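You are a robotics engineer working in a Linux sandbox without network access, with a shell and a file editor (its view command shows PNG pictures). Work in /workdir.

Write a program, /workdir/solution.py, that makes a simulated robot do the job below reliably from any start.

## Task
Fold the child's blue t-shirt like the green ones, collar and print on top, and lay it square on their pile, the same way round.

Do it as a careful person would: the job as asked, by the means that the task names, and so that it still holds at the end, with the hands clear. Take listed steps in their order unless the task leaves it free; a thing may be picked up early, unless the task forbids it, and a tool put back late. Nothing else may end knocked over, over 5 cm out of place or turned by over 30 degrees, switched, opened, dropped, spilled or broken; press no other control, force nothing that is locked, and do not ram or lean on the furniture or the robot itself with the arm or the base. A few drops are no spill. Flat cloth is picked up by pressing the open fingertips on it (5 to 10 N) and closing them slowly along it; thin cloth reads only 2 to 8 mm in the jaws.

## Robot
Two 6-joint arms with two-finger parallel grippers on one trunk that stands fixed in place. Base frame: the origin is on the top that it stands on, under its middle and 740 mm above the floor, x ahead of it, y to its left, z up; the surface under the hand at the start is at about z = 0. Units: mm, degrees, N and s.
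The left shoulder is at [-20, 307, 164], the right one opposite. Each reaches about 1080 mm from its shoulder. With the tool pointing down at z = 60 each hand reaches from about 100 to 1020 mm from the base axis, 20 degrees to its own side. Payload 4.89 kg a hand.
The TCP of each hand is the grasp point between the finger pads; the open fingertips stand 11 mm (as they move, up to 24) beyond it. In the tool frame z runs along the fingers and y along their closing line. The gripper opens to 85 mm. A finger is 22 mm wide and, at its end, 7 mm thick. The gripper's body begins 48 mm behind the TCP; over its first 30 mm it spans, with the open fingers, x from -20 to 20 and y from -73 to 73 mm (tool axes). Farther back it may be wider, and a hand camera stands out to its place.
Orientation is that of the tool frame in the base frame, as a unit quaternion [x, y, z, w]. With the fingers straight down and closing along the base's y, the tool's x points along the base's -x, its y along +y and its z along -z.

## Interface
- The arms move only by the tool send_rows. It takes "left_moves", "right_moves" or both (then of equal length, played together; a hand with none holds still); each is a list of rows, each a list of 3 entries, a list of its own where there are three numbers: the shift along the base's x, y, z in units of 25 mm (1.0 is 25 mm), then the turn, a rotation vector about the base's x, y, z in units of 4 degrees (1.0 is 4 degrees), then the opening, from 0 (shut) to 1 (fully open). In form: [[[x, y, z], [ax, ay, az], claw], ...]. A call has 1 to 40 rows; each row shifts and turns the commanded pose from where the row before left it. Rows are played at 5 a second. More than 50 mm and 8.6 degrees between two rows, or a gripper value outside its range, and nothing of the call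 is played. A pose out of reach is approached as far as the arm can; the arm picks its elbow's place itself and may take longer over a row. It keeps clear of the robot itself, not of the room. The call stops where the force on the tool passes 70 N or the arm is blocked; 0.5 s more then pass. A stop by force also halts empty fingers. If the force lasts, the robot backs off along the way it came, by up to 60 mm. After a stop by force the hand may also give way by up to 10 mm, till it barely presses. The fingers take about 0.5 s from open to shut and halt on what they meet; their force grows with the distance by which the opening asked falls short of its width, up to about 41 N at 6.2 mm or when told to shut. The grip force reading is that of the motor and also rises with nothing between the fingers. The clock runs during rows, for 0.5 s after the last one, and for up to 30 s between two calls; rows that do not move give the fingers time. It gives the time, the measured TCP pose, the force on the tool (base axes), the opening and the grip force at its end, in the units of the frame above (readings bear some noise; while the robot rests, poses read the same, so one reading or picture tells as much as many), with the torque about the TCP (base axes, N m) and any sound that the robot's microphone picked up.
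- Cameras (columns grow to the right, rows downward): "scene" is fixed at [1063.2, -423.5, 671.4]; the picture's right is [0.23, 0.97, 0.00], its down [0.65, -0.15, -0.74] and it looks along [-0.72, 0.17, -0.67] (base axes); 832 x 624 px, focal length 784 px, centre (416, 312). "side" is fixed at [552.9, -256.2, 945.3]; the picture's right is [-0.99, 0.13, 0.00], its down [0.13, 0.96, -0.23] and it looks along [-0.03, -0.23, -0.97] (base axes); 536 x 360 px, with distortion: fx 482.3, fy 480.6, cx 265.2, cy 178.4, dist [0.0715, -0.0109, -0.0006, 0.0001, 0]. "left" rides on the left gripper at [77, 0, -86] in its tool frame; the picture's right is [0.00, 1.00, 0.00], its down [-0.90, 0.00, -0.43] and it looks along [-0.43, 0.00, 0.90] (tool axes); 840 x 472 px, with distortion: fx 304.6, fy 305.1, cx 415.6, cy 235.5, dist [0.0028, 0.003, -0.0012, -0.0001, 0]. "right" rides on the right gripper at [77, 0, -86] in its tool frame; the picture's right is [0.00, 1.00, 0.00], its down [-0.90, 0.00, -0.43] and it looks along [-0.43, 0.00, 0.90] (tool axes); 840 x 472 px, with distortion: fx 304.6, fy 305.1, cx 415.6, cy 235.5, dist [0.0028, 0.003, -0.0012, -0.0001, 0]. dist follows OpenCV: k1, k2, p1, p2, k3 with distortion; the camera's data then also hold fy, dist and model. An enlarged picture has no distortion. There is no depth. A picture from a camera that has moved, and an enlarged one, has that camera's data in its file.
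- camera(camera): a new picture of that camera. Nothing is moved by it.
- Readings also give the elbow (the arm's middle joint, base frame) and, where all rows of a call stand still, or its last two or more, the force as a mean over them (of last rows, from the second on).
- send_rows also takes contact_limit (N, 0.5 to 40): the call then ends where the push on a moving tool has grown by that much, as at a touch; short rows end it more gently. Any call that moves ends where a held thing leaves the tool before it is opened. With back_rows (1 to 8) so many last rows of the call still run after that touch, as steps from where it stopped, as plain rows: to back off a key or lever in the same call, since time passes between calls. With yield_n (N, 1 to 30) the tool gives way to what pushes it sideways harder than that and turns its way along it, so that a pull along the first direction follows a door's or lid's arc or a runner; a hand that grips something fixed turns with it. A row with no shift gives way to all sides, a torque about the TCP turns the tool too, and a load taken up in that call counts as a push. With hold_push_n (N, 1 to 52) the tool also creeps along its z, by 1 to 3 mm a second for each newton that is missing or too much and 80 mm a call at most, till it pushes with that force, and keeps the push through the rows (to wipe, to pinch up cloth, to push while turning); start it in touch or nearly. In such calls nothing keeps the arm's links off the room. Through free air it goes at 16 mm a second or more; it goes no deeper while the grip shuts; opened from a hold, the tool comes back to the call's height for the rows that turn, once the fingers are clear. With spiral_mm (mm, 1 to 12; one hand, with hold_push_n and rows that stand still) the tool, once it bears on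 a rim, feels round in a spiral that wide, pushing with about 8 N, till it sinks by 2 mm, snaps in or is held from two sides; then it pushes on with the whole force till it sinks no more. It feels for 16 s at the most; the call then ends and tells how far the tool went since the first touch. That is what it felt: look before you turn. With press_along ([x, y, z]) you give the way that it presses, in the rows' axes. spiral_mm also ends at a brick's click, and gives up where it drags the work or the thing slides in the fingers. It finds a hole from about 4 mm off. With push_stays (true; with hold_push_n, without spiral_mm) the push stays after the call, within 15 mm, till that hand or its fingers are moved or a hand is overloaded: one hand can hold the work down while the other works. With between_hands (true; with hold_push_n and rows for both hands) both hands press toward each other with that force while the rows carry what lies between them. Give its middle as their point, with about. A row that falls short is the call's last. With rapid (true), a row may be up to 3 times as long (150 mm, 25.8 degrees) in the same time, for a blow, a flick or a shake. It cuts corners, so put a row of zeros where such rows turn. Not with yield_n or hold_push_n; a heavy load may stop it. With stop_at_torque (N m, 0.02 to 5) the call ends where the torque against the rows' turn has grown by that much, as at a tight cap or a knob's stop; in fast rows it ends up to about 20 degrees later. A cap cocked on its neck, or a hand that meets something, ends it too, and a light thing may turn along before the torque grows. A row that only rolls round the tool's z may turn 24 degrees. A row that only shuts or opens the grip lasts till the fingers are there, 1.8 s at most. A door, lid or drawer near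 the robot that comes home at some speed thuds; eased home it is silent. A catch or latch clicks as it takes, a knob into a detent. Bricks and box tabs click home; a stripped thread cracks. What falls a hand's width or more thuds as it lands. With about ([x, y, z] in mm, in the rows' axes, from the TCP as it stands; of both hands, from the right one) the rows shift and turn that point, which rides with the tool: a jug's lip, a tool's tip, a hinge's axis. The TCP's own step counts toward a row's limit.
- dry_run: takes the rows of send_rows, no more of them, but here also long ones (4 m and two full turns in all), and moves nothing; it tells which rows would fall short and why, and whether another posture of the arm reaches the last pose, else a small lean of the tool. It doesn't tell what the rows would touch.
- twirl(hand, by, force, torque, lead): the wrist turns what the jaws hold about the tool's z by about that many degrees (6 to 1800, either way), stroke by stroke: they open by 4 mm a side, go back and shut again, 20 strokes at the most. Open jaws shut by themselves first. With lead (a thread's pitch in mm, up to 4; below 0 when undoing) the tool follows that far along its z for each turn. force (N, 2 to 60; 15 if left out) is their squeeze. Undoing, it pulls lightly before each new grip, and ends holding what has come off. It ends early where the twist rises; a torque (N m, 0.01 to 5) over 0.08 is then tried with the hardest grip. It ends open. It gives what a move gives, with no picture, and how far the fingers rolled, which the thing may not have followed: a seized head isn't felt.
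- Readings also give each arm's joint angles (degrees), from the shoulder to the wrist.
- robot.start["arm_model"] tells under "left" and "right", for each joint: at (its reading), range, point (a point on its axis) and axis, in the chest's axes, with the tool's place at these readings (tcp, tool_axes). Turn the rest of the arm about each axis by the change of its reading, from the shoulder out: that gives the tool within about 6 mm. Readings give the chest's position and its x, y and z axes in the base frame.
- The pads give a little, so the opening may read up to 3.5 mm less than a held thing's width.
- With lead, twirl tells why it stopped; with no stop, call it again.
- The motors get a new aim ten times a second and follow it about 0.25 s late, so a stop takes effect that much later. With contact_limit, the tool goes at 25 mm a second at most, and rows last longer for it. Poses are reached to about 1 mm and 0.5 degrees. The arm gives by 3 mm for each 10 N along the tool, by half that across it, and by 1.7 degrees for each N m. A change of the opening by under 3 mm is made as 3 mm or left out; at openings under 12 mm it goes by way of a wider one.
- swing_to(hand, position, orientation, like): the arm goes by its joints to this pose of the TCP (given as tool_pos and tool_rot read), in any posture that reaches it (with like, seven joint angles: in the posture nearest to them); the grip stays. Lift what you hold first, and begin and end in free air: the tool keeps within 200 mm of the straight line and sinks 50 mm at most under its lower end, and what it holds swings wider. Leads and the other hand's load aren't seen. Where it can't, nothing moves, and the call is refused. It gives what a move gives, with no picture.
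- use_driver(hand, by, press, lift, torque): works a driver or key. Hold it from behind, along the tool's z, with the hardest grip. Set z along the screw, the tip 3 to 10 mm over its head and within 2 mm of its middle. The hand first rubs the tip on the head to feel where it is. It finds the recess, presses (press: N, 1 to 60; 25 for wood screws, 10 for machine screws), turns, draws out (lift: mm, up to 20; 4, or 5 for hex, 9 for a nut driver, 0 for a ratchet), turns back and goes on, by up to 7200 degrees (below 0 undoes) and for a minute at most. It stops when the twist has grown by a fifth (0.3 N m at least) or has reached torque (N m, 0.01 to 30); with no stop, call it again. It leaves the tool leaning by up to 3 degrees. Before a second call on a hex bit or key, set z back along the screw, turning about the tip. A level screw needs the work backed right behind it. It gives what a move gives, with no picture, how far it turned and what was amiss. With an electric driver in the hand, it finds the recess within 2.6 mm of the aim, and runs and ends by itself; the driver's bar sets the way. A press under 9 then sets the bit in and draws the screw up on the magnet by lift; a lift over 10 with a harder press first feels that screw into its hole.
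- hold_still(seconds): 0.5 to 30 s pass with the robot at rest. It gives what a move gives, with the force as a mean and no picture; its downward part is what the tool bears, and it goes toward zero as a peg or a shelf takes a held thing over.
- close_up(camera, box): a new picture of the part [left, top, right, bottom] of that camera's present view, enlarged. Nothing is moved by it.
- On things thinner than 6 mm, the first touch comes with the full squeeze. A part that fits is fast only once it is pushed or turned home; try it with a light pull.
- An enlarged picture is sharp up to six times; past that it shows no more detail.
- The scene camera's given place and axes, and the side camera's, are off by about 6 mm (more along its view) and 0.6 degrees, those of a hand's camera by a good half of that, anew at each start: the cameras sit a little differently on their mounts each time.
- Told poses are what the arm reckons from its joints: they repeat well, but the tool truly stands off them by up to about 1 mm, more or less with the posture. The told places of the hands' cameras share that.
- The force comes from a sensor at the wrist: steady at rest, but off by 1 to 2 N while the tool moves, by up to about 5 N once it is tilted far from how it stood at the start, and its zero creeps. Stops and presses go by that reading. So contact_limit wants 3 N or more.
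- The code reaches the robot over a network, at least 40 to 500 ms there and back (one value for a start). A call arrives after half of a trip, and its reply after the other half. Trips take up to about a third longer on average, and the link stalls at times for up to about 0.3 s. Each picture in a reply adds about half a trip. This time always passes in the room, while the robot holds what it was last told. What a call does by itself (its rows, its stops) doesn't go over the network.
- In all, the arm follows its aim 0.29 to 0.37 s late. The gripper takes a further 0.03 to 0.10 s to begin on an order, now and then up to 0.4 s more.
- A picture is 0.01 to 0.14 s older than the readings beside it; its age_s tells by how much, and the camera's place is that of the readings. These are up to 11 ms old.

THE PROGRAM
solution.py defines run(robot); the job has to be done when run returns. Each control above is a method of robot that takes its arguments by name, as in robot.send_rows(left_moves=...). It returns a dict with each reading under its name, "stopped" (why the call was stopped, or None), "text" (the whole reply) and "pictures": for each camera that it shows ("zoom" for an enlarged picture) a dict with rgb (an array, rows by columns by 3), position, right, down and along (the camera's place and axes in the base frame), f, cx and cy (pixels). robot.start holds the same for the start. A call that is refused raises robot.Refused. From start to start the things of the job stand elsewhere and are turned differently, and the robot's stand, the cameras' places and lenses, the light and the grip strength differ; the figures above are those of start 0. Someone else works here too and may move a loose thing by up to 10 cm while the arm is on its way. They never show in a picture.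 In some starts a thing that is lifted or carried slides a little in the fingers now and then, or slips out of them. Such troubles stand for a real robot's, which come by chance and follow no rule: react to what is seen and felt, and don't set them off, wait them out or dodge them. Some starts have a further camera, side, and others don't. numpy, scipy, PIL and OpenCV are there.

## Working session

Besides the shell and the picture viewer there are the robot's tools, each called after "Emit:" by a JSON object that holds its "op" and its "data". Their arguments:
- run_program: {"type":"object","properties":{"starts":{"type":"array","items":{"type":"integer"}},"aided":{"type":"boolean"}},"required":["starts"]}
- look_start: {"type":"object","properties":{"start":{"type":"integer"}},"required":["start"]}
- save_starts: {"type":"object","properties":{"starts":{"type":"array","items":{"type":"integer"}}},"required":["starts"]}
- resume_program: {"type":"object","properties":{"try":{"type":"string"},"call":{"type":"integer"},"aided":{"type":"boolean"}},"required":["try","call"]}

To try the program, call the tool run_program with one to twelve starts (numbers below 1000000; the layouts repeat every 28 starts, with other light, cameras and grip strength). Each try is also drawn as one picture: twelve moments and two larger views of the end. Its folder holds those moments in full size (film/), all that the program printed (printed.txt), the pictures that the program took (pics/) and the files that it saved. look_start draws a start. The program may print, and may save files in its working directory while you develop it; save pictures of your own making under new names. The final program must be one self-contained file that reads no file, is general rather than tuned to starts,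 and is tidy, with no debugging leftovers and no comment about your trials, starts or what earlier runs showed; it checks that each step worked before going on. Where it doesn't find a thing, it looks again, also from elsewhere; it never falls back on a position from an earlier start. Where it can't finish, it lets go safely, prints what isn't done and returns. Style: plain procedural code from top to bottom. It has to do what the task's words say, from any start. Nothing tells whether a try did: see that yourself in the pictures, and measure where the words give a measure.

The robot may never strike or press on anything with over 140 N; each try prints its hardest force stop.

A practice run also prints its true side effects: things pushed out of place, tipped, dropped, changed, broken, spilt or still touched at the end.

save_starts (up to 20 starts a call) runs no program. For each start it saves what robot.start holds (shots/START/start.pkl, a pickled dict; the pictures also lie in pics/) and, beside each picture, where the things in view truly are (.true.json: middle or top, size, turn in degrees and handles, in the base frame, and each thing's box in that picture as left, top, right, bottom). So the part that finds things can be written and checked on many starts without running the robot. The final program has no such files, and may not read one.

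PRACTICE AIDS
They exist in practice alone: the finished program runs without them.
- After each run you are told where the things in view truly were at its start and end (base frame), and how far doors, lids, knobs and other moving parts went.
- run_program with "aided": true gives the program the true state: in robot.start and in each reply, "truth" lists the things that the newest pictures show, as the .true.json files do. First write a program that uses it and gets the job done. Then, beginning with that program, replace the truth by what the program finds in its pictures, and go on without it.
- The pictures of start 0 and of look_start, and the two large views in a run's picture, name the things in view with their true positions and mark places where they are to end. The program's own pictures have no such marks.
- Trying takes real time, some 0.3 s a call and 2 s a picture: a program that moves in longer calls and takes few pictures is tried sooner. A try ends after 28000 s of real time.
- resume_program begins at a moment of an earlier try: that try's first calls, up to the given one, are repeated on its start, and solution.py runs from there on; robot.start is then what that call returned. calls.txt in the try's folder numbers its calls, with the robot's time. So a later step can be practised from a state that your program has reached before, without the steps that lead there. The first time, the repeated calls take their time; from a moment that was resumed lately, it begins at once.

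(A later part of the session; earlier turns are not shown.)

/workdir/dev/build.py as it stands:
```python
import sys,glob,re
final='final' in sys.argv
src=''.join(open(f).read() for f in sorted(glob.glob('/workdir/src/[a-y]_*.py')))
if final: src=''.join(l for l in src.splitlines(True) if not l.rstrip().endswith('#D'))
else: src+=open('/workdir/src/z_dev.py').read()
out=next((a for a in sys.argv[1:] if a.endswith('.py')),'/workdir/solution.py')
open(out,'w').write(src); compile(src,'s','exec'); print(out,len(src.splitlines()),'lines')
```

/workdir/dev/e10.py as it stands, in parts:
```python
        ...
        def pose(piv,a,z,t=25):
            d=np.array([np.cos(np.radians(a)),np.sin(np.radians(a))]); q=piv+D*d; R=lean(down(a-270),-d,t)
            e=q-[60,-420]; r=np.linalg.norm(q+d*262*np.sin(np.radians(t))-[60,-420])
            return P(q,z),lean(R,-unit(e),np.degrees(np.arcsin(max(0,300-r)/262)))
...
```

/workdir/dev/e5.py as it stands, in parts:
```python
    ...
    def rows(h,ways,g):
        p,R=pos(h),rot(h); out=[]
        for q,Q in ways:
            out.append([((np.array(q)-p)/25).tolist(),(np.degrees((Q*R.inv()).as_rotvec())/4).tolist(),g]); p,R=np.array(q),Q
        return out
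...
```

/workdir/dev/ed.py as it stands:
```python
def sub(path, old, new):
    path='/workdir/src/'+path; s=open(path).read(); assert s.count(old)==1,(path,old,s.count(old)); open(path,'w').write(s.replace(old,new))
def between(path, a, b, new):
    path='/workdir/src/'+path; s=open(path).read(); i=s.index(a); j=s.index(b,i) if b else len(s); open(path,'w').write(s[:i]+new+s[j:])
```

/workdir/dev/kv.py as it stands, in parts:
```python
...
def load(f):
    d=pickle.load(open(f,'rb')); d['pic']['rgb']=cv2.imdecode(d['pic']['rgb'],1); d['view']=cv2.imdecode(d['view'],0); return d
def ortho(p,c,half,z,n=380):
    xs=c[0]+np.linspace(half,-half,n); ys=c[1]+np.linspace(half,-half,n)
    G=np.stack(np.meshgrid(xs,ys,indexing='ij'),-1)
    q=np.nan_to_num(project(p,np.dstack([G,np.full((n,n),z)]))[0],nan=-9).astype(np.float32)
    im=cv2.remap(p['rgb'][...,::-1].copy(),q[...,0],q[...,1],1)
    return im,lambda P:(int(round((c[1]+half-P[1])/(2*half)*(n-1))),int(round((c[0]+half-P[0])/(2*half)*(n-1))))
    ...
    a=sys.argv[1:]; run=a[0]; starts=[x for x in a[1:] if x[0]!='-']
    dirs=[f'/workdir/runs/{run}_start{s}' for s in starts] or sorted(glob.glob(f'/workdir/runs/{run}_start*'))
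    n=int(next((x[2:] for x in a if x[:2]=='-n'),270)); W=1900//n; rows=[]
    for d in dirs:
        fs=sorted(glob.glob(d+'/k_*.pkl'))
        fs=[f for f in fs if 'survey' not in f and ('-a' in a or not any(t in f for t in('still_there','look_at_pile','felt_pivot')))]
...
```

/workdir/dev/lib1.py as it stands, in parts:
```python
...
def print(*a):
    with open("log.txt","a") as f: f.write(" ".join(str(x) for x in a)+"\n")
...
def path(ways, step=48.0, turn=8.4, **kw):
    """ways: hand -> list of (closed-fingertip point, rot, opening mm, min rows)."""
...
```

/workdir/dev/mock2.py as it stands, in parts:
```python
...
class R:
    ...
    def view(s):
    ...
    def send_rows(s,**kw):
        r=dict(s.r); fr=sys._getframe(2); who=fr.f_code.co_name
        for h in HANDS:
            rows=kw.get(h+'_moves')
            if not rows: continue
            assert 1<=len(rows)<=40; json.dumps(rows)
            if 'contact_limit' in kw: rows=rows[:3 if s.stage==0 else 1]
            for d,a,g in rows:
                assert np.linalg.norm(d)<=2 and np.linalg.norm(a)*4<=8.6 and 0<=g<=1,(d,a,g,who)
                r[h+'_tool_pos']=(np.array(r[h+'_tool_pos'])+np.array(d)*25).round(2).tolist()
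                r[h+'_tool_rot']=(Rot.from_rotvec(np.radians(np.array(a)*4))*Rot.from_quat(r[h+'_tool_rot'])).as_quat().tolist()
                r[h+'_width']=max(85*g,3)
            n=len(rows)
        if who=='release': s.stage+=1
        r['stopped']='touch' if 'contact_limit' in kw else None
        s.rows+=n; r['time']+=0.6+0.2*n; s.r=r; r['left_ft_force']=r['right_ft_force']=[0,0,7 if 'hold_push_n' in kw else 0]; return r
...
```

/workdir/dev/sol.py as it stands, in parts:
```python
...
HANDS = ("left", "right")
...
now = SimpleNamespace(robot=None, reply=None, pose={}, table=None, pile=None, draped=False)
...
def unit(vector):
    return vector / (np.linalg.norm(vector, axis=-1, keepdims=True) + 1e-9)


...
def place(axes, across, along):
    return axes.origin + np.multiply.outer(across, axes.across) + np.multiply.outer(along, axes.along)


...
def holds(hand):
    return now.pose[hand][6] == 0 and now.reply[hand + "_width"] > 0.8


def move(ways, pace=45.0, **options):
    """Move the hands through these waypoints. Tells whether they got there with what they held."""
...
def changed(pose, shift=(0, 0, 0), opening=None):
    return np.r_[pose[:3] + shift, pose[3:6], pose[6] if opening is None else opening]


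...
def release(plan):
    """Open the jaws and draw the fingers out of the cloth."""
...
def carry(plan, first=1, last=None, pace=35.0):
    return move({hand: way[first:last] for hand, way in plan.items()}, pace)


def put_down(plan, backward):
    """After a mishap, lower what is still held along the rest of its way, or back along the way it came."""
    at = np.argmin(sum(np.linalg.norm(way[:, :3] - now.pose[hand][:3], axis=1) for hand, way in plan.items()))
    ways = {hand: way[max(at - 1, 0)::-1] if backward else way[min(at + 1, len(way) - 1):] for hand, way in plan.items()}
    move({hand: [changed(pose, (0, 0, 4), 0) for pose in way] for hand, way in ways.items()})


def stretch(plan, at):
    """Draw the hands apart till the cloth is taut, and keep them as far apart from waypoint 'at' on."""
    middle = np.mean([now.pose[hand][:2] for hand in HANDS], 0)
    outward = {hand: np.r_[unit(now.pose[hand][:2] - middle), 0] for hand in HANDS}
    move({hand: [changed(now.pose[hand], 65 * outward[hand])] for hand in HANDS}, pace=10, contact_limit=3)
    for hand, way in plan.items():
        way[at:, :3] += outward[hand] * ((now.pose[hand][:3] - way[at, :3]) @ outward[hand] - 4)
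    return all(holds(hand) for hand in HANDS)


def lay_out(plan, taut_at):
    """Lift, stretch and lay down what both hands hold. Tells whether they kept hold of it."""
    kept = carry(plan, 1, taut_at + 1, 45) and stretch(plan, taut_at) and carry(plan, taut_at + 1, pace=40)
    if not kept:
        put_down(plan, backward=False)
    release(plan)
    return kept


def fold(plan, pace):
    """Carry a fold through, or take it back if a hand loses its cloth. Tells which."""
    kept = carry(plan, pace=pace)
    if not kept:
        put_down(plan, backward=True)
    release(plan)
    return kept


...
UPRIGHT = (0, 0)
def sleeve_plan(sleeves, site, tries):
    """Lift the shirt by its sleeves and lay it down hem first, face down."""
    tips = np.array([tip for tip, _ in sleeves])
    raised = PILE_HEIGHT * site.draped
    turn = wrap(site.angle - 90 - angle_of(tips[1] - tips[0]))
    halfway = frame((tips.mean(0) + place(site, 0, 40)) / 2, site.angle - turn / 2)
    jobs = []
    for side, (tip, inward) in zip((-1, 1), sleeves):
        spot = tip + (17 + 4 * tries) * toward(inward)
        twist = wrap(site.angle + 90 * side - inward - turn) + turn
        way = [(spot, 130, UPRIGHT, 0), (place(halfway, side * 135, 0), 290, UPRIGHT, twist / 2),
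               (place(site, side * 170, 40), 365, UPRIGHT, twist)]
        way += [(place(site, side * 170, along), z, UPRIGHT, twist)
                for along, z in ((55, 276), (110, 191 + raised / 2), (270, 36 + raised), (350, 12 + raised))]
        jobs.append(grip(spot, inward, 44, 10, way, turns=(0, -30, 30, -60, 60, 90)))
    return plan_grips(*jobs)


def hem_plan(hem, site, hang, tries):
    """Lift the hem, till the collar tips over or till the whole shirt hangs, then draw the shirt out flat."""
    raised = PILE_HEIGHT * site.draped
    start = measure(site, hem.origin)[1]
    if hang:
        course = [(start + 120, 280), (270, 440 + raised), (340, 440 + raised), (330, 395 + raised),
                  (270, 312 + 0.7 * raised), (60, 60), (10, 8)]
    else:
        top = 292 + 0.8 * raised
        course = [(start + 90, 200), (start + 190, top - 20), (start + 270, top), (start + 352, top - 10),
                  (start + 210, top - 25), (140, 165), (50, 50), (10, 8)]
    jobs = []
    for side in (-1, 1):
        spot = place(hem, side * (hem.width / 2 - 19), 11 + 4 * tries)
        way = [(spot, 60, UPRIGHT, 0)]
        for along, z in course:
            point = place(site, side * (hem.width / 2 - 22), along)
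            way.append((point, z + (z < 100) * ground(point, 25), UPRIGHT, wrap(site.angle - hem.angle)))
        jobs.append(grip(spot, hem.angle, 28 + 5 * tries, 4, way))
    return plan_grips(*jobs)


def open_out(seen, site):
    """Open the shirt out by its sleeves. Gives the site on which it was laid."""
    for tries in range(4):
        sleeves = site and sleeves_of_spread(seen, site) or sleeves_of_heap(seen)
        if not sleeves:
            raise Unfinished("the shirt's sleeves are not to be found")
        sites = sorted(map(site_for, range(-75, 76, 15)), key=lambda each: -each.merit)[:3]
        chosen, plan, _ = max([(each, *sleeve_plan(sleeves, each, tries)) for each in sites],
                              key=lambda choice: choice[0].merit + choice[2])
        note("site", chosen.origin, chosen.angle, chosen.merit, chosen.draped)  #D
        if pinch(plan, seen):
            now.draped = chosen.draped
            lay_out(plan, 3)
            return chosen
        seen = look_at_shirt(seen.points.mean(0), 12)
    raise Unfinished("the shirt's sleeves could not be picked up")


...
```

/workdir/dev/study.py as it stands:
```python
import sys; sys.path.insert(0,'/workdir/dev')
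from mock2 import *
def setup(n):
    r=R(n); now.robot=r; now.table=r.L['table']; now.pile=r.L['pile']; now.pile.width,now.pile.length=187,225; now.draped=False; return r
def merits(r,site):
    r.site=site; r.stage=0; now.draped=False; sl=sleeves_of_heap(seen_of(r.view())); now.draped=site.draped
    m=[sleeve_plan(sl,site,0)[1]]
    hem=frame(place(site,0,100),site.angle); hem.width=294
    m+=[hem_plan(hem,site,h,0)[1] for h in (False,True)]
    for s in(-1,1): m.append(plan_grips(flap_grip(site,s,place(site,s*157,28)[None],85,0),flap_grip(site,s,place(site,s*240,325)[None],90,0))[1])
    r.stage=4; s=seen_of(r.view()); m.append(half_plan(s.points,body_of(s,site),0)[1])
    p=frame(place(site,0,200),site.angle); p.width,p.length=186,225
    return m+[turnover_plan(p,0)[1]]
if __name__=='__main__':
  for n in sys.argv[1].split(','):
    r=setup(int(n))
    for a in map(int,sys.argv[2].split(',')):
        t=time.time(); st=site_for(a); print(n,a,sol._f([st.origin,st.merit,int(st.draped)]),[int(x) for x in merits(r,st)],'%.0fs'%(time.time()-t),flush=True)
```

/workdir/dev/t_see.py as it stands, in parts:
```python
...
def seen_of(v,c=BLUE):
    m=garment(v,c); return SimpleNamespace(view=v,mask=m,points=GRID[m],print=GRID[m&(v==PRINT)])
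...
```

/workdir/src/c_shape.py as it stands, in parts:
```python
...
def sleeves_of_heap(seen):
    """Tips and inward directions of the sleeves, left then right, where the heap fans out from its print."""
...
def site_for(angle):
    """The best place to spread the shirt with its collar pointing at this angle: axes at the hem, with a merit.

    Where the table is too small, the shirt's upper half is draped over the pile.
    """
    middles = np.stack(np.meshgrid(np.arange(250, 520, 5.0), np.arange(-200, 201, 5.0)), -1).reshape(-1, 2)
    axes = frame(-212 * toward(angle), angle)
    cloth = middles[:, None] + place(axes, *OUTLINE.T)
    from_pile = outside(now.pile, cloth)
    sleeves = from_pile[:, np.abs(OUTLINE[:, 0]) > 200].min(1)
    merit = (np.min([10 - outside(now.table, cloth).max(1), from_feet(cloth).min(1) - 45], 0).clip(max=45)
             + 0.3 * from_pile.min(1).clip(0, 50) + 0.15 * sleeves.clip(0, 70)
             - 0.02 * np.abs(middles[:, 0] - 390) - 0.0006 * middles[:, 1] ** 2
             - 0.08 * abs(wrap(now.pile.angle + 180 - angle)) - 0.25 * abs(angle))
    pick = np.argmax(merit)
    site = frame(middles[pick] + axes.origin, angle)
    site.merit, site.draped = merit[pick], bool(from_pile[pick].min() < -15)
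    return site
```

```bash
cd /workdir; for s in 1 7 9; do grep -v "^   T\|  pic" runs/014_start$s/log.txt | awk '/^site/{c++} c==1' | head -24 | cut -c1-230 | tail -14; echo; done
```

```text
  #20 t=46.0 real 17 (l (260 136 126) w43.5 F (-0.3 -0.4 -0.4) off89) (r (265 -295 128) w43.5 F (0.1 0.1 -1.0) off89) 
  #21 t=49.4 real 6 (l (400 471 324) w85.1 F (-0.1 -0.3 -0.7) off413) (r (458 -79 403) w85.1 F (-0.6 -1.1 -1.0) off393) 
hem (504 -100) 175 296 1.0 -16
plan 18 (right (481 -228 4.0 -95 0.0 0.0 28) (600 -206 8.0 -90 0.0 0.0 0.0)) (left (504 29 4.0 -95 0.0 0.0 28) (600 46 8.0 -90 0.0 0.0 0.0))
  #23 t=54.6 real 7 (l (505 30 98) w28.5 F (-0.1 -0.5 -0.7) off508) (r (486 -228 100) w28.5 F (-0.4 0.0 -0.7) off343) 
still right 0.0 22684
still left 0.0 23252
  #26 t=56.9 real 5 (l (505 30 27) w28.5 F (0.2 -0.6 -0.1) off70) (r (485 -228 30) w28.5 F (-0.2 0.4 0.0) off72) 
  #27 t=58.2 real 10 (l (505 29 26) w28.5 F (0.2 -0.5 6.6) off1) (r (485 -228 26) w28.8 F (-0.8 0.0 10) off5) 
  #28 t=64.6 real 57 (l (505 29 26) w2.6 F (-0.8 -0.3 6.8) off1) (r (486 -228 26) w3.2 F (-0.5 1.1 9.4) off1) 
  #29 t=68.0 real 31 (l (314 46 295) w2.6 F (0.0 -0.6 -1.0) off333) (r (313 -206 295) w2.9 F (0.2 -0.5 -0.2) off323) 
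  #30 t=69.9 real 15 (l (314 67 294) w2.6 F (0.1 -2.4 -0.8) off65) (r (314 -227 295) w2.9 F (-0.1 1.7 0.0) off65) stopped in row 4 (right hand): the force on the tool changed by as much as was asked; the commanded pose now l
  #31 t=75.9 real 50 (l (599 64 32) w2.6 F (-0.1 -2.0 -0.4) off388) (r (600 -223 32) w2.9 F (-0.4 1.5 -0.2) off389) 
  #32 t=77.7 real 12 (l (599 64 122) w28.5 F (0.0 -0.6 -0.7) off90) (r (600 -223 123) w28.2 F (-1.0 0.1 -0.9) off90) 

  #20 t=42.2 real 16 (l (259 131 126) w43.6 F (-0.9 0.1 -0.1) off90) (r (263 -291 128) w44.4 F (0.3 0.3 -0.4) off89) 
  #21 t=48.0 real 10 (l (400 470 325) w83.6 F (0.0 0.0 0.7) off417) (r (456 -80 403) w85.2 F (0.9 -1.7 -1.0) off391) 
hem (492 -90) 177 290 1.0 -15
plan 18 (right (475 -215 4.0 -93 0.0 0.0 28) (600 -203 8.0 -90 0.0 0.0 0.0)) (left (487 37 4.0 -93 0.0 0.0 28) (600 43 8.0 -90 0.0 0.0 0.0))
  #23 t=52.9 real 7 (l (487 36 98) w28.0 F (0.0 0.3 0.4) off497) (r (478 -216 98) w27.6 F (-0.1 -0.3 0.5) off338) 
still right 0.0 23040
still left 0.0 22884
  #26 t=54.9 real 5 (l (486 36 28) w28.4 F (-0.2 0.4 0.4) off71) (r (478 -216 29) w27.6 F (0.4 -0.1 1.0) off71) 
  #27 t=56.1 real 13 (l (487 36 26) w28.4 F (-1.4 0.8 8.0) off1) (r (478 -216 25) w27.6 F (0.6 -1.1 7.5) off3) 
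  #28 t=62.2 real 58 (l (487 36 27) w4.0 F (-1.1 0.5 7.9) off1) (r (478 -216 26) w3.2 F (0.2 -0.8 8.2) off1) 
  #29 t=64.7 real 27 (l (301 44 296) w3.2 F (-0.3 0.7 -0.3) off329) (r (302 -204 295) w2.8 F (0.5 -0.3 -0.5) off325) 
  #30 t=66.4 real 16 (l (302 61 295) w3.2 F (-0.2 -1.6 0.0) off64) (r (302 -222 295) w2.8 F (0.3 1.6 -0.1) off65) stopped in row 3 (right hand): the force on the tool changed by as much as was asked; the commanded pose now l
  #31 t=71.5 real 43 (l (600 58 33) w3.2 F (-0.6 -0.9 0.6) off398) (r (599 -217 32) w2.8 F (-0.2 0.8 1.0) off398) 
  #32 t=73.2 real 13 (l (600 58 123) w28.4 F (0.0 0.3 0.0) off89) (r (600 -217 122) w28.0 F (0.7 0.2 -0.3) off90) 

  #20 t=46.7 real 17 (l (503 212 168) w44.8 F (0.5 0.3 -0.6) off90) (r (465 -233 168) w43.5 F (-0.2 0.1 -0.5) off89) 
  #21 t=49.5 real 5 (l (400 470 324) w85.2 F (0.1 -0.3 -0.1) off319) (r (438 0.9 403) w85.2 F (-0.4 0.1 0.6) off333) 
  #23 t=51.7 real 2 (l (400 470 323) w85.2 F (0.1 -0.3 -0.2) off1) (r (594 -0.2 404) w85.2 F (-0.4 0.1 -0.6) off159) 
hem (259 31) -10 287 1.0 -23
plan 16 (left (292 152 4.0 80 0.0 0.0 28) (156 140 8.0 85 0.0 0.0 0.0)) (right (247 -93 4.0 80 0.0 0.0 28) (134 -102 8.0 85 0.0 0.0 0.0))
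  #25 t=55.8 real 5 (l (293 152 98) w28.5 F (0.3 -0.1 0.5) off405) (r (248 -93 98) w27.5 F (0.0 0.0 0.2) off469) 
still left 0.0 23896
still right 0.0 23100
  #28 t=57.9 real 5 (l (292 153 28) w28.5 F (0.2 0.1 0.4) off70) (r (248 -93 29) w27.5 F (-0.2 0.1 0.0) off70) 
  #29 t=59.2 real 13 (l (293 152 26) w28.5 F (-1.1 0.6 6.8) off1) (r (248 -93 26) w28.0 F (-0.6 -0.8 4.9) off2) 
  #30 t=65.4 real 72 (l (293 152 26) w3.5 F (-2.8 1.9 17) off1) (r (249 -93 26) w2.8 F (-3.9 -3.3 22) off1) 
  #31 t=68.3 real 45 (l (456 115 329) w3.5 F (-0.1 0.5 -0.7) off351) (r (435 -128 328) w2.8 F (-0.6 0.2 -0.7) off363) 
  #32 t=70.2 real 26 (l (458 135 329) w3.5 F (0.0 -1.8 -0.3) off64) (r (434 -149 328) w2.8 F (-0.2 1.8 0.0) off65) stopped in row 4 (left hand): the force on the tool changed by as much as was asked; the commanded pose now li
  #33 t=75.3 real 79 (l (156 157 32) w3.5 F (0.7 -0.7 0.9) off424) (r (132 -119 33) w2.8 F (0.3 0.9 0.3) off423) 
```

```bash
cd /workdir; export OMP_NUM_THREADS=1 OPENBLAS_NUM_THREADS=1; cat > dev/op1s.py <<'E'
import sys; sys.path.insert(0,'/workdir/dev')
from study import *
for n in map(int,sys.argv[1].split(',')):
    r=setup(n); r.stage=0; sl=sleeves_of_heap(seen_of(r.view())); out=[]
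    for a in range(-75,76,15):
        st=site_for(a); out.append('%d:%d%+d%s'%(a,st.merit,sleeve_plan(sl,st,0)[1],'d'*st.draped))
    print(n,*out,flush=True)
E
(python dev/op1s.py 0,1,4,7,14,17,26,2 > tmp/s1.txt 2>&1 & python dev/op1s.py 5,6,15,21,23,25,16,27 > tmp/s2.txt 2>&1; wait); cat tmp/s1.txt tmp/s2.txt
```

```text
0 -75:46+13 -60:52+13 -45:55-57 -30:60-194 -15:64-194 0:67-194 15:63-194 30:58-194 45:53-194 60:48+8 75:43+13
1 -75:50+14 -60:54+14 -45:55-53 -30:49-85 -15:60-85 0:63-85 15:59-70 30:54-72 45:50-72 60:45+10 75:40+14
4 -75:49+14 -60:55+14 -45:56-55 -30:55-100 -15:61-100 0:65-100 15:60-103 30:55-107 45:51-108 60:46+10 75:41+14
7 -75:46+11 -60:52+11 -45:55-53 -30:60-53 -15:64-53 0:67-53 15:63-53 30:58-53 45:53-55 60:48-63 75:44-102
14 -75:48+10 -60:54+10 -45:57-64 -30:59-160 -15:62-160 0:66-160 15:61-160 30:56-160 45:52-160 60:47-160 75:42-160
17 -75:47+14 -60:53+14 -45:56-53 -30:58-217 -15:63-232 0:67-232 15:63-233 30:57-234 45:53-38 60:48+10 75:43+14
26 -75:47+14 -60:53+14 -45:40-35 -30:46-102 -15:63-102 0:66-102 15:62-103 30:52-104 45:52-106 60:47+10 75:42+14
2 -75:12+15d -60:24+15d -45:11+15d -30:5+15 -15:13+15 0:17+15d 15:17+15 30:11+15 45:7+15 60:17+14 75:16+7
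5 -75:19+17d -60:20+18d -45:14+18d -30:12+17d -15:31+18d 0:39+18d 15:42+18d 30:30+17d 45:30+18d 60:39+18d 75:25+16d
6 -75:15+15d -60:29+15d -45:10+15d -30:14+15d -15:27+15d 0:33+15d 15:29+15d 30:16+15d 45:22+15d 60:35+15d 75:22+15d
15 -75:14+14d -60:9+15d -45:-10+15d -30:-3+15d -15:7+15d 0:13+15d 15:8+15d 30:-7+15d 45:15+15d 60:36+15d 75:26+15d
21 -75:20+14d -60:24+14d -45:4+14d -30:9+14d -15:23+14d 0:27+14d 15:31+14d 30:15+14d 45:22+14d 60:37+14d 75:25+14d
23 -75:7+14d -60:5+14d -45:-12+14d -30:-3+14d -15:11+14d 0:16+14d 15:6+14d 30:-11+14d 45:9+14d 60:26+14d 75:17+14d
25 -75:4+14d -60:2+15d -45:-16+15d -30:-3+15d -15:7+14d 0:14+14d 15:6+14d 30:-10+14d 45:13+14d 60:27+14d 75:14+14d
16 -75:29+11 -60:39+11 -45:47+11 -30:49+9 -15:50+6 0:51+6 15:48+6 30:47+6 45:52+6 60:49+6 75:47+3
27 -75:20+17d -60:32+17d -45:29+17d -30:25+17d -15:42+17d 0:44+17d 15:42+17d 30:31+17d 45:28+17d 60:32+17d 75:26+16d
```

```bash
cd /workdir; python - <<'E'
import sys; sys.path.insert(0,'/workdir/dev')
from ed import *
between('d_hold.py','def stretch(','def fold(','''def stretch(plan, at):
    """Draw the hands apart, by way of waypoint 'at', till the cloth is taut; they then stay as far apart."""
    middle = np.mean([now.pose[hand][:2] for hand in HANDS], 0)
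    outward = {hand: np.r_[unit(now.pose[hand][:2] - middle), 0] for hand in HANDS}
    move({hand: [way[at], changed(way[at], 22 * outward[hand])] for hand, way in plan.items()}, pace=10, contact_limit=3)
    for hand, way in plan.items():
        way[at:, :3] += outward[hand] * ((now.pose[hand][:3] - way[at, :3]) @ outward[hand] - 4)
    return all(holds(hand) for hand in HANDS)


def lay_out(plan, taut_at):
    """Lift, stretch and lay down what both hands hold. Tells whether they kept hold of it."""
    kept = carry(plan, 1, taut_at, 45) and stretch(plan, taut_at) and carry(plan, taut_at + 1, pace=40)
    if not kept:
        put_down(plan, backward=False)
    release(plan)
    return kept


''')
sub('e_steps.py','''        way += [(place(site, side * 170, along), z, UPRIGHT, twist)
                for along, z in ((55, 276), (110, 191 + raised / 2), (270, 36 + raised), (350, 12 + raised))]''',
'''        way += [(place(site, side * 214, along), z, UPRIGHT, twist)
                for along, z in ((40, 365), (55, 276), (110, 191 + raised / 2), (270, 36 + raised), (350, 12 + raised))]''')
sub('e_steps.py','''        for along, z in course:
            point = place(site, side * (hem.width / 2 - 22), along)
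''','''        for step, (along, z) in enumerate(course[:2] + course[1:]):
            point = place(site, side * (hem.width / 2 - (22 if step < 2 else 4)), along)
''')
sub('e_steps.py','''            now.draped = chosen.draped
            lay_out(plan, 3)''','''            now.draped = chosen.draped
            lay_out(plan, 4)''')
sub('e_steps.py','''                lay_out(plan, 3)
                laid''','''                lay_out(plan, 4)
                laid''')
sub('e_steps.py','''        sites = sorted(map(site_for, range(-75, 76, 15)), key=lambda each: -each.merit)[:3]
        chosen, plan, _ = max([(each, *sleeve_plan(sleeves, each, tries)) for each in sites],
                              key=lambda choice: choice[0].merit + choice[2])''',
'''        choices = [(each, *sleeve_plan(sleeves, each, tries)) for each in map(site_for, (-75, -60, -15, 0, 15, 60, 75))]
        chosen, plan, _ = max(choices, key=lambda choice: choice[0].merit + choice[2])''')
sub('c_shape.py',' - 0.25 * abs(angle))',' - 0.25 * abs(angle) * (1 + (from_pile.min(1) < -15)))')
E
sed -i 's/rows=rows\[:3 if s.stage==0 else 1\]/rows=rows[:-2]/' dev/mock2.py
python dev/build.py /workdir/dev/sol.py; export OMP_NUM_THREADS=1 OPENBLAS_NUM_THREADS=1
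(python dev/mock2.py 0 1 2 3 4 5 6 7 8 9 10 11 12 13 > tmp/s1.txt 2>&1 &  python dev/mock2.py 14 15 16 17 18 19 20 21 22 23 24 25 26 27 > tmp/s2.txt 2>&1; wait); cat tmp/s1.txt tmp/s2.txt
```

```text
/workdir/dev/sol.py 1069 lines
0 st 6 site ((305 190) -75 0) T138 cpu19 pics24 op [7, 21, 73, 21, -2, 9, 99] tr [-6, 14, 66, 67, 17, -12, 29] plans [15, 17, 14, 14, 6]
1 st 6 site ((305 190) -75 0) T135 cpu23 pics24 op [9, 21, 73, 22, 0, 3, 99] tr [37, 14, 66, 67, 17, -9, 3] plans [15, 17, 14, 14, 5]
2 st 6 site ((194 274) -60 0) T150 cpu27 pics24 op [4, 11, 17, 14, 14, 5, 99] tr [25, 61, 57, 32, 25, 14, 7] plans [10, 14, 12, 4, 11]
3 st 6 site ((138 -15) 0.0 0) T143 cpu21 pics24 op [10, 20, 76, 46, 31, 10, 99] tr [4, 82, 68, 50, 31, 22, 10] plans [15, 17, 16, 15, 13]
4 st 6 site ((305 190) -75 0) T136 cpu22 pics24 op [9, 21, 72, 22, 0, 17, 99] tr [21, 14, 66, 67, 17, -9, 27] plans [15, 17, 14, 14, 6]
5 st 6 site ((128 15) 0.0 1) T138 cpu18 pics24 op [40, 17, 39, 68, 31, 20, 99] tr [45, 87, 42, 72, 31, 28, 27] plans [15, 15, 17, 15, 15]
6 st 6 site ((118 -20) 0.0 1) T141 cpu19 pics24 op [20, 11, 57, 30, 33, 17, 99] tr [45, 83, 60, 32, 33, 17, 23] plans [14, 16, 15, 15, 14]
7 st 6 site ((284 184) -60 0) T147 cpu19 pics24 op [-5, 14, 73, 24, 3, 12, 99] tr [1, 4, 63, 64, 17, -6, 29] plans [14, 17, 15, 14, 11]
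8 st 6 site ((185 -65) 15 0) T144 cpu22 pics24 op [6, 22, 84, 55, 31, 16, 99] tr [-7, 54, 24, 40, 31, 14, 17] plans [15, 18, 17, 15, 13]
9 st 6 site ((133 5.0) 0.0 1) T137 cpu18 pics24 op [45, 26, 55, 65, 31, 47, 99] tr [17, 80, 58, 66, 31, 31, 17] plans [15, 16, 17, 15, 16]
10 st 6 site ((138 -15) 0.0 0) T145 cpu22 pics24 op [8, 20, 76, 46, 31, 17, 99] tr [-2, 80, 68, 50, 31, 22, 28] plans [15, 17, 16, 15, 12]
11 st 6 site ((138 -15) 0.0 0) T145 cpu21 pics24 op [14, 20, 76, 46, 31, 14, 99] tr [9, 82, 68, 50, 31, 20, 14] plans [15, 17, 16, 15, 12]
12 st 6 site ((133 20) 0.0 1) T137 cpu18 pics24 op [39, 14, 41, 72, 33, 37, 99] tr [48, 87, 45, 76, 33, 33, 37] plans [14, 16, 17, 15, 15]
13 st 6 site ((138 -15) 0.0 0) T145 cpu20 pics24 op [15, 20, 76, 46, 31, 17, 99] tr [9, 82, 68, 50, 31, 22, 27] plans [15, 17, 16, 15, 12]
14 st 6 site ((284 179) -60 0) T146 cpu20 pics24 op [-5, 25, 76, 21, 4, 17, 99] tr [-6, 4, 66, 65, 17, -5, 29] plans [15, 17, 15, 14, 11]
15 st 6 site ((204 -234) 60 1) T143 cpu21 pics24 op [3, -7, 22, 16, 10, 18, 99] tr [73, 51, -4, 41, 10, 30, 33] plans [-4, 15, 14, 14, 14]
16 st 6 site ((173 -135) 0.0 0) T141 cpu21 pics24 op [13, 18, 57, 5, 11, 7, 99] tr [24, 64, 37, -11, 12, 31, 7] plans [14, 16, 4, 11, 14]
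17 st 6 site ((305 190) -75 0) T137 cpu19 pics24 op [9, 21, 72, 22, 0, 9, 99] tr [20, 14, 66, 67, 17, -10, 22] plans [15, 17, 14, 14, 6]
18 st 6 site ((133 15) 0.0 1) T138 cpu18 pics24 op [20, 19, 44, 73, 31, 15, 99] tr [19, 85, 47, 76, 31, 31, 19] plans [15, 16, 17, 15, 14]
19 st 6 site ((138 -15) 0.0 0) T142 cpu22 pics24 op [15, 20, 76, 46, 31, 17, 99] tr [0, 82, 68, 50, 31, 22, 22] plans [15, 17, 16, 15, 8]
20 st 6 site ((133 5.0) 0.0 1) T140 cpu18 pics24 op [27, 26, 55, 65, 31, 10, 99] tr [23, 80, 58, 66, 31, 28, 23] plans [15, 16, 17, 15, 10]
21 st 6 site ((135 -50) 15 1) T138 cpu18 pics24 op [19, 11, 60, 50, 25, 26, 99] tr [67, 46, 16, 59, 31, 26, 26] plans [13, 17, 16, 15, 15]
22 st 6 site ((133 5.0) 0.0 1) T139 cpu18 pics24 op [32, 26, 55, 65, 31, 29, 99] tr [16, 80, 58, 66, 31, 31, 16] plans [15, 16, 17, 15, 15]
23 st 6 site ((98 -45) 0.0 1) T138 cpu19 pics24 op [0, 18, 45, 18, 15, 13, 99] tr [48, 71, 29, 42, 32, 31, 39] plans [14, 16, 12, 12, 13]
24 st 6 site ((138 -15) 0.0 0) T143 cpu22 pics24 op [12, 20, 76, 46, 31, 7, 99] tr [3, 82, 68, 50, 31, 22, 7] plans [15, 17, 16, 15, 13]
25 st 6 site ((98 -50) 0.0 1) T141 cpu18 pics24 op [-4, 16, 45, 14, 14, 25, 99] tr [28, 70, 28, 39, 31, 29, 35] plans [14, 16, 12, 11, 15]
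26 st 6 site ((305 190) -75 0) T134 cpu22 pics24 op [9, 21, 73, 22, 0, 8, 99] tr [23, 14, 66, 67, 17, -11, 8] plans [15, 17, 14, 14, 13]
27 st 6 site ((133 15) 0.0 1) T138 cpu17 pics24 op [43, 19, 44, 73, 31, 47, 99] tr [44, 85, 47, 76, 31, 31, 44] plans [15, 16, 17, 15, 16]
```

```bash
cd /workdir; python dev/build.py; cp -r src src_015
```

```text
/workdir/solution.py 1069 lines
```

Emit:
{"op": "run_program", "data": {"starts": [1,17,3,7,20,9], "aided": true}}

```text
start 1: the program ran to its end; ended at 252 s after 92 calls; force stops 0; side effects: none; picture: runs/015_start1/film.png
truly, at the start (base frame, mm): blue t-shirt middle [541.0, -264.0, 21.0], its own corners (two of the hem, then the upper outer ends) [[501.0, -276.0, 3.0], [501.0, -301.0, 2.0], [597.0, -342.0, 1.0], [406.0, -237.0, 2.0]], the middle of its top edge [517.0, -220.0, 1.0], 29% lying open; folded green t-shirt middle [302.0, -490.0, 31.0], turned 20.0 degrees; folded green t-shirt middle [293.0, -487.0, 10.0], turned 17.0 degrees
truly, at the end (base frame, mm): blue t-shirt middle [314.0, -515.0, 58.0], its own corners (two of the hem, then the upper outer ends) [[260.0, -461.0, 50.0], [322.0, -450.0, 45.0], [320.0, -503.0, 57.0], [260.0, -508.0, 54.0]], the middle of its top edge [283.0, -385.0, 43.0], 29% lying open; folded green t-shirt middle [302.0, -490.0, 31.0], turned 20.0 degrees; folded green t-shirt middle [293.0, -487.0, 10.0], turned 17.0 degrees

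start 17: the program ran to its end; ended at 227 s after 93 calls; force stops 0; side effects: none; picture: runs/015_start17/film.png
truly, at the start (base frame, mm): blue t-shirt middle [595.0, -317.0, 21.0], its own corners (two of the hem, then the upper outer ends) [[553.0, -320.0, 3.0], [547.0, -344.0, 2.0], [631.0, -407.0, 1.0], [470.0, -260.0, 2.0]], the middle of its top edge [582.0, -270.0, 1.0], 29% lying open; folded green t-shirt middle [403.0, -508.0, 31.0], turned 59.0 degrees; folded green t-shirt middle [387.0, -510.0, 10.0], turned 57.0 degrees
truly, at the end (base frame, mm): blue t-shirt middle [429.0, -523.0, 57.0], its own corners (two of the hem, then the upper outer ends) [[363.0, -528.0, 63.0], [390.0, -467.0, 50.0], [425.0, -485.0, 62.0], [393.0, -560.0, 56.0]], the middle of its top edge [321.0, -448.0, 43.0], 27% lying open; folded green t-shirt middle [403.0, -508.0, 31.0], turned 59.0 degrees; folded green t-shirt middle [387.0, -510.0, 10.0], turned 57.0 degrees

start 3: the program ran to its end; ended at 346 s after 123 calls; force stops 0; side effects: none; picture: runs/015_start3/film.png
truly, at the start (base frame, mm): blue t-shirt middle [595.0, -360.0, 21.0], its own corners (two of the hem, then the upper outer ends) [[565.0, -389.0, 3.0], [575.0, -411.0, 2.0], [680.0, -408.0, 1.0], [462.0, -394.0, 2.0]], the middle of its top edge [555.0, -332.0, 1.0], 28% lying open; folded green t-shirt middle [364.0, -450.0, 31.0], turned 55.0 degrees; folded green t-shirt middle [348.0, -450.0, 10.0], turned 53.0 degrees
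truly, at the end (base frame, mm): blue t-shirt middle [315.0, -5.0, 5.0], its own corners (two of the hem, then the upper outer ends) [[138.0, -179.0, 2.0], [122.0, 116.0, 2.0], [381.0, 171.0, 8.0], [398.0, -166.0, 1.0]], the middle of its top edge [510.0, 6.0, 3.0], 85% lying open; folded green t-shirt middle [359.0, -453.0, 31.0], turned 55.0 degrees; folded green t-shirt middle [345.0, -452.0, 10.0], turned 52.0 degrees
Not done: the shirt could not be spread flat.

start 7: the program ran to its end; ended at 65 s after 25 calls; force stops 0; side effects: none; picture: runs/015_start7/film.png
truly, at the start (base frame, mm): blue t-shirt middle [674.0, -366.0, 21.0], its own corners (two of the hem, then the upper outer ends) [[648.0, -399.0, 3.0], [661.0, -419.0, 2.0], [764.0, -400.0, 1.0], [547.0, -420.0, 2.0]], the middle of its top edge [630.0, -344.0, 1.0], 29% lying open; folded green t-shirt middle [434.0, -579.0, 31.0], turned 69.0 degrees; folded green t-shirt middle [424.0, -578.0, 10.0], turned 66.0 degrees
truly, at the end (base frame, mm): blue t-shirt middle [374.0, 64.0, 17.0], its own corners (two of the hem, then the upper outer ends) [[208.0, 59.0, 2.0], [434.0, 181.0, 2.0], [574.0, 147.0, 8.0], [173.0, -27.0, 1.0]], the middle of its top edge [363.0, 69.0, 17.0], 35% lying open; folded green t-shirt middle [434.0, -579.0, 31.0], turned 69.0 degrees; folded green t-shirt middle [424.0, -578.0, 10.0], turned 66.0 degrees
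Not done: the shirt's sleeves are not to be found.

start 20: the program ran to its end; ended at 269 s after 111 calls; force stops 0; side effects: none; picture: runs/015_start20/film.png
truly, at the start (base frame, mm): blue t-shirt middle [258.0, 261.0, 21.0], its own corners (two of the hem, then the upper outer ends) [[279.0, 225.0, 3.0], [303.0, 230.0, 2.0], [322.0, 333.0, 1.0], [262.0, 123.0, 2.0]], the middle of its top edge [221.0, 228.0, 1.0], 28% lying open; folded green t-shirt middle [471.0, -18.0, 31.0], turned 140.0 degrees; folded green t-shirt middle [468.0, -32.0, 10.0], turned 137.0 degrees
truly, at the end (base frame, mm): blue t-shirt middle [475.0, 4.0, 57.0], its own corners (two of the hem, then the upper outer ends) [[486.0, -52.0, 45.0], [426.0, -3.0, 47.0], [481.0, -56.0, 52.0], [568.0, -46.0, 70.0]], the middle of its top edge [353.0, -76.0, 35.0], 29% lying open

start 9: the program ran to its end; ended at 223 s after 86 calls; force stops 0; side effects: none; picture: runs/015_start9/film.png
truly, at the start (base frame, mm): blue t-shirt middle [281.0, 208.0, 21.0], its own corners (two of the hem, then the upper outer ends) [[310.0, 177.0, 3.0], [332.0, 187.0, 2.0], [330.0, 291.0, 1.0], [314.0, 74.0, 2.0]], the middle of its top edge [252.0, 168.0, 1.0], 28% lying open; folded green t-shirt middle [466.0, -1.0, 31.0], turned 113.0 degrees; folded green t-shirt middle [463.0, -10.0, 10.0], turned 110.0 degrees
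truly, at the end (base frame, mm): blue t-shirt middle [491.0, -6.0, 53.0], its own corners (two of the hem, then the upper outer ends) [[509.0, -93.0, 20.0], [419.0, 30.0, 54.0], [446.0, -47.0, 47.0], [416.0, -45.0, 53.0]], the middle of its top edge [365.0, -52.0, 34.0], 34% lying open
```

```bash
cd /workdir; python dev/kv.py 015 1 17 20 9 -n235; ls runs/015_start1
```

```text
calls.txt
film
film.png
k_000_survey.pkl
k_001_survey.pkl
k_002_survey.pkl
k_003_survey.pkl
k_004_look_at_pile.pkl
k_005_spread_shirt.pkl
k_006_still_there.pkl
k_007_still_there.pkl
k_008_spread_shirt.pkl
k_009_still_there.pkl
k_010_still_there.pkl
k_011_spread_shirt.pkl
k_012_still_there.pkl
k_013_still_there.pkl
k_014_spread_shirt.pkl
k_015_still_there.pkl
k_016_still_there.pkl
k_017_fold_side.pkl
k_018_still_there.pkl
k_019_still_there.pkl
k_020_fold_side.pkl
k_021_still_there.pkl
k_022_still_there.pkl
k_023_fold_in_half.pkl
k_024_still_there.pkl
k_025_still_there.pkl
k_026_run.pkl
k_027_run.pkl
k_028_run.pkl
k_029_lay_on_pile.pkl
log.txt
pics
printed.txt
solution.py
```

View /workdir/tmp/m.jpg

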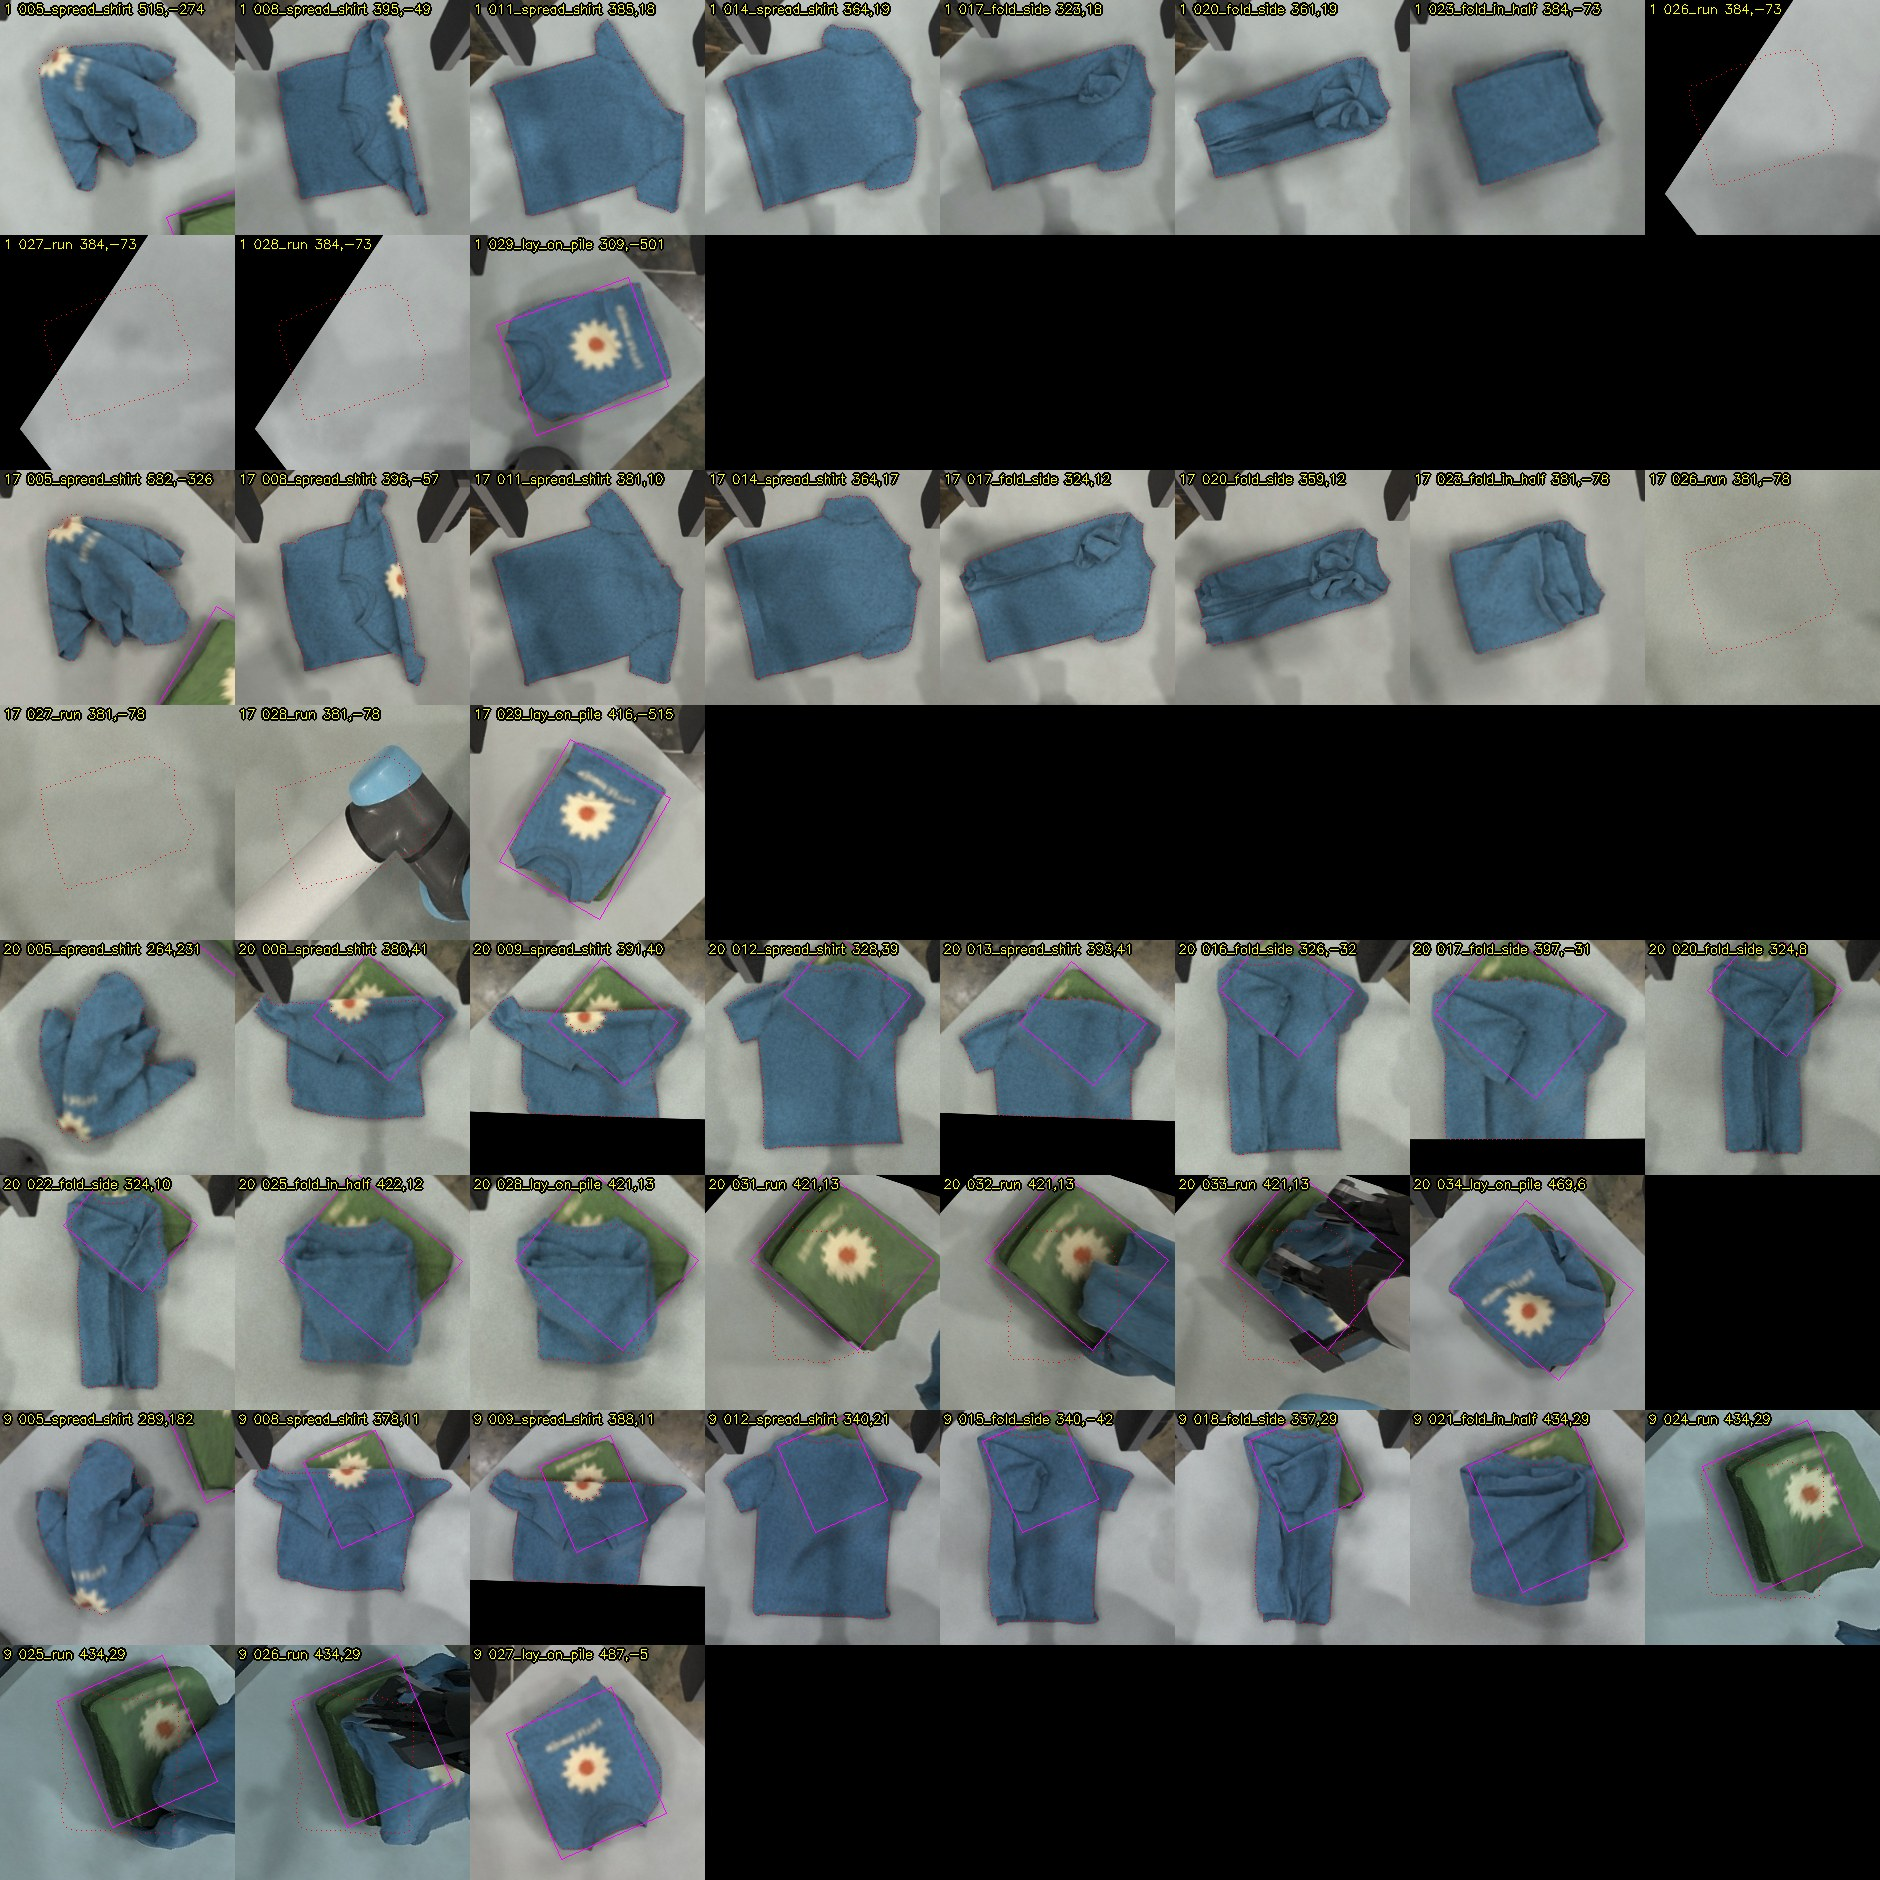

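```bash
cd /workdir; ls runs/015_start1/film; cat > dev/endv2.py <<'E'
"""endv2.py RUN starts: last hand-camera view (ortho, large) + last film picture"""
import sys; sys.path.insert(0,'/workdir/dev')
from kv import *
run=sys.argv[1]; rows=[]
for s in sys.argv[2:]:
    d=f'/workdir/runs/{run}_start{s}'
    f=sorted(glob.glob(d+'/k_*.pkl'))[-1]; k=load(f); b=k['pile']
    im,to=ortho(k['pic'],b.origin,190,50,460)
    for e,c in((0,(255,0,255)),(15,(0,255,255))):
        cv2.polylines(im,[np.array([to(place(b,a*(b.width/2+e),g*(b.length/2+e))) for a,g in((1,1),(1,-1),(-1,-1),(-1,1))])],True,c,1)
    cv2.putText(im,s,(5,20),0,.7,(0,0,255),2)
    fs=sorted(glob.glob(d+'/film/*'))
    rows.append([im]+[cv2.resize(cv2.imread(x),(614,460)) for x in fs[-2:]])
cv2.imwrite('/workdir/tmp/m.jpg',np.vstack([np.hstack(r) for r in rows]),[1,90])
E
python dev/endv2.py 015 1 17 20 9
```

```text
00_0s.png
01_31s.png
02_44s.png
03_64s.png
04_88s.png
05_109s.png
06_135s.png
07_152s.png
08_183s.png
09_220s.png
10_234s.png
11_252s.png
```

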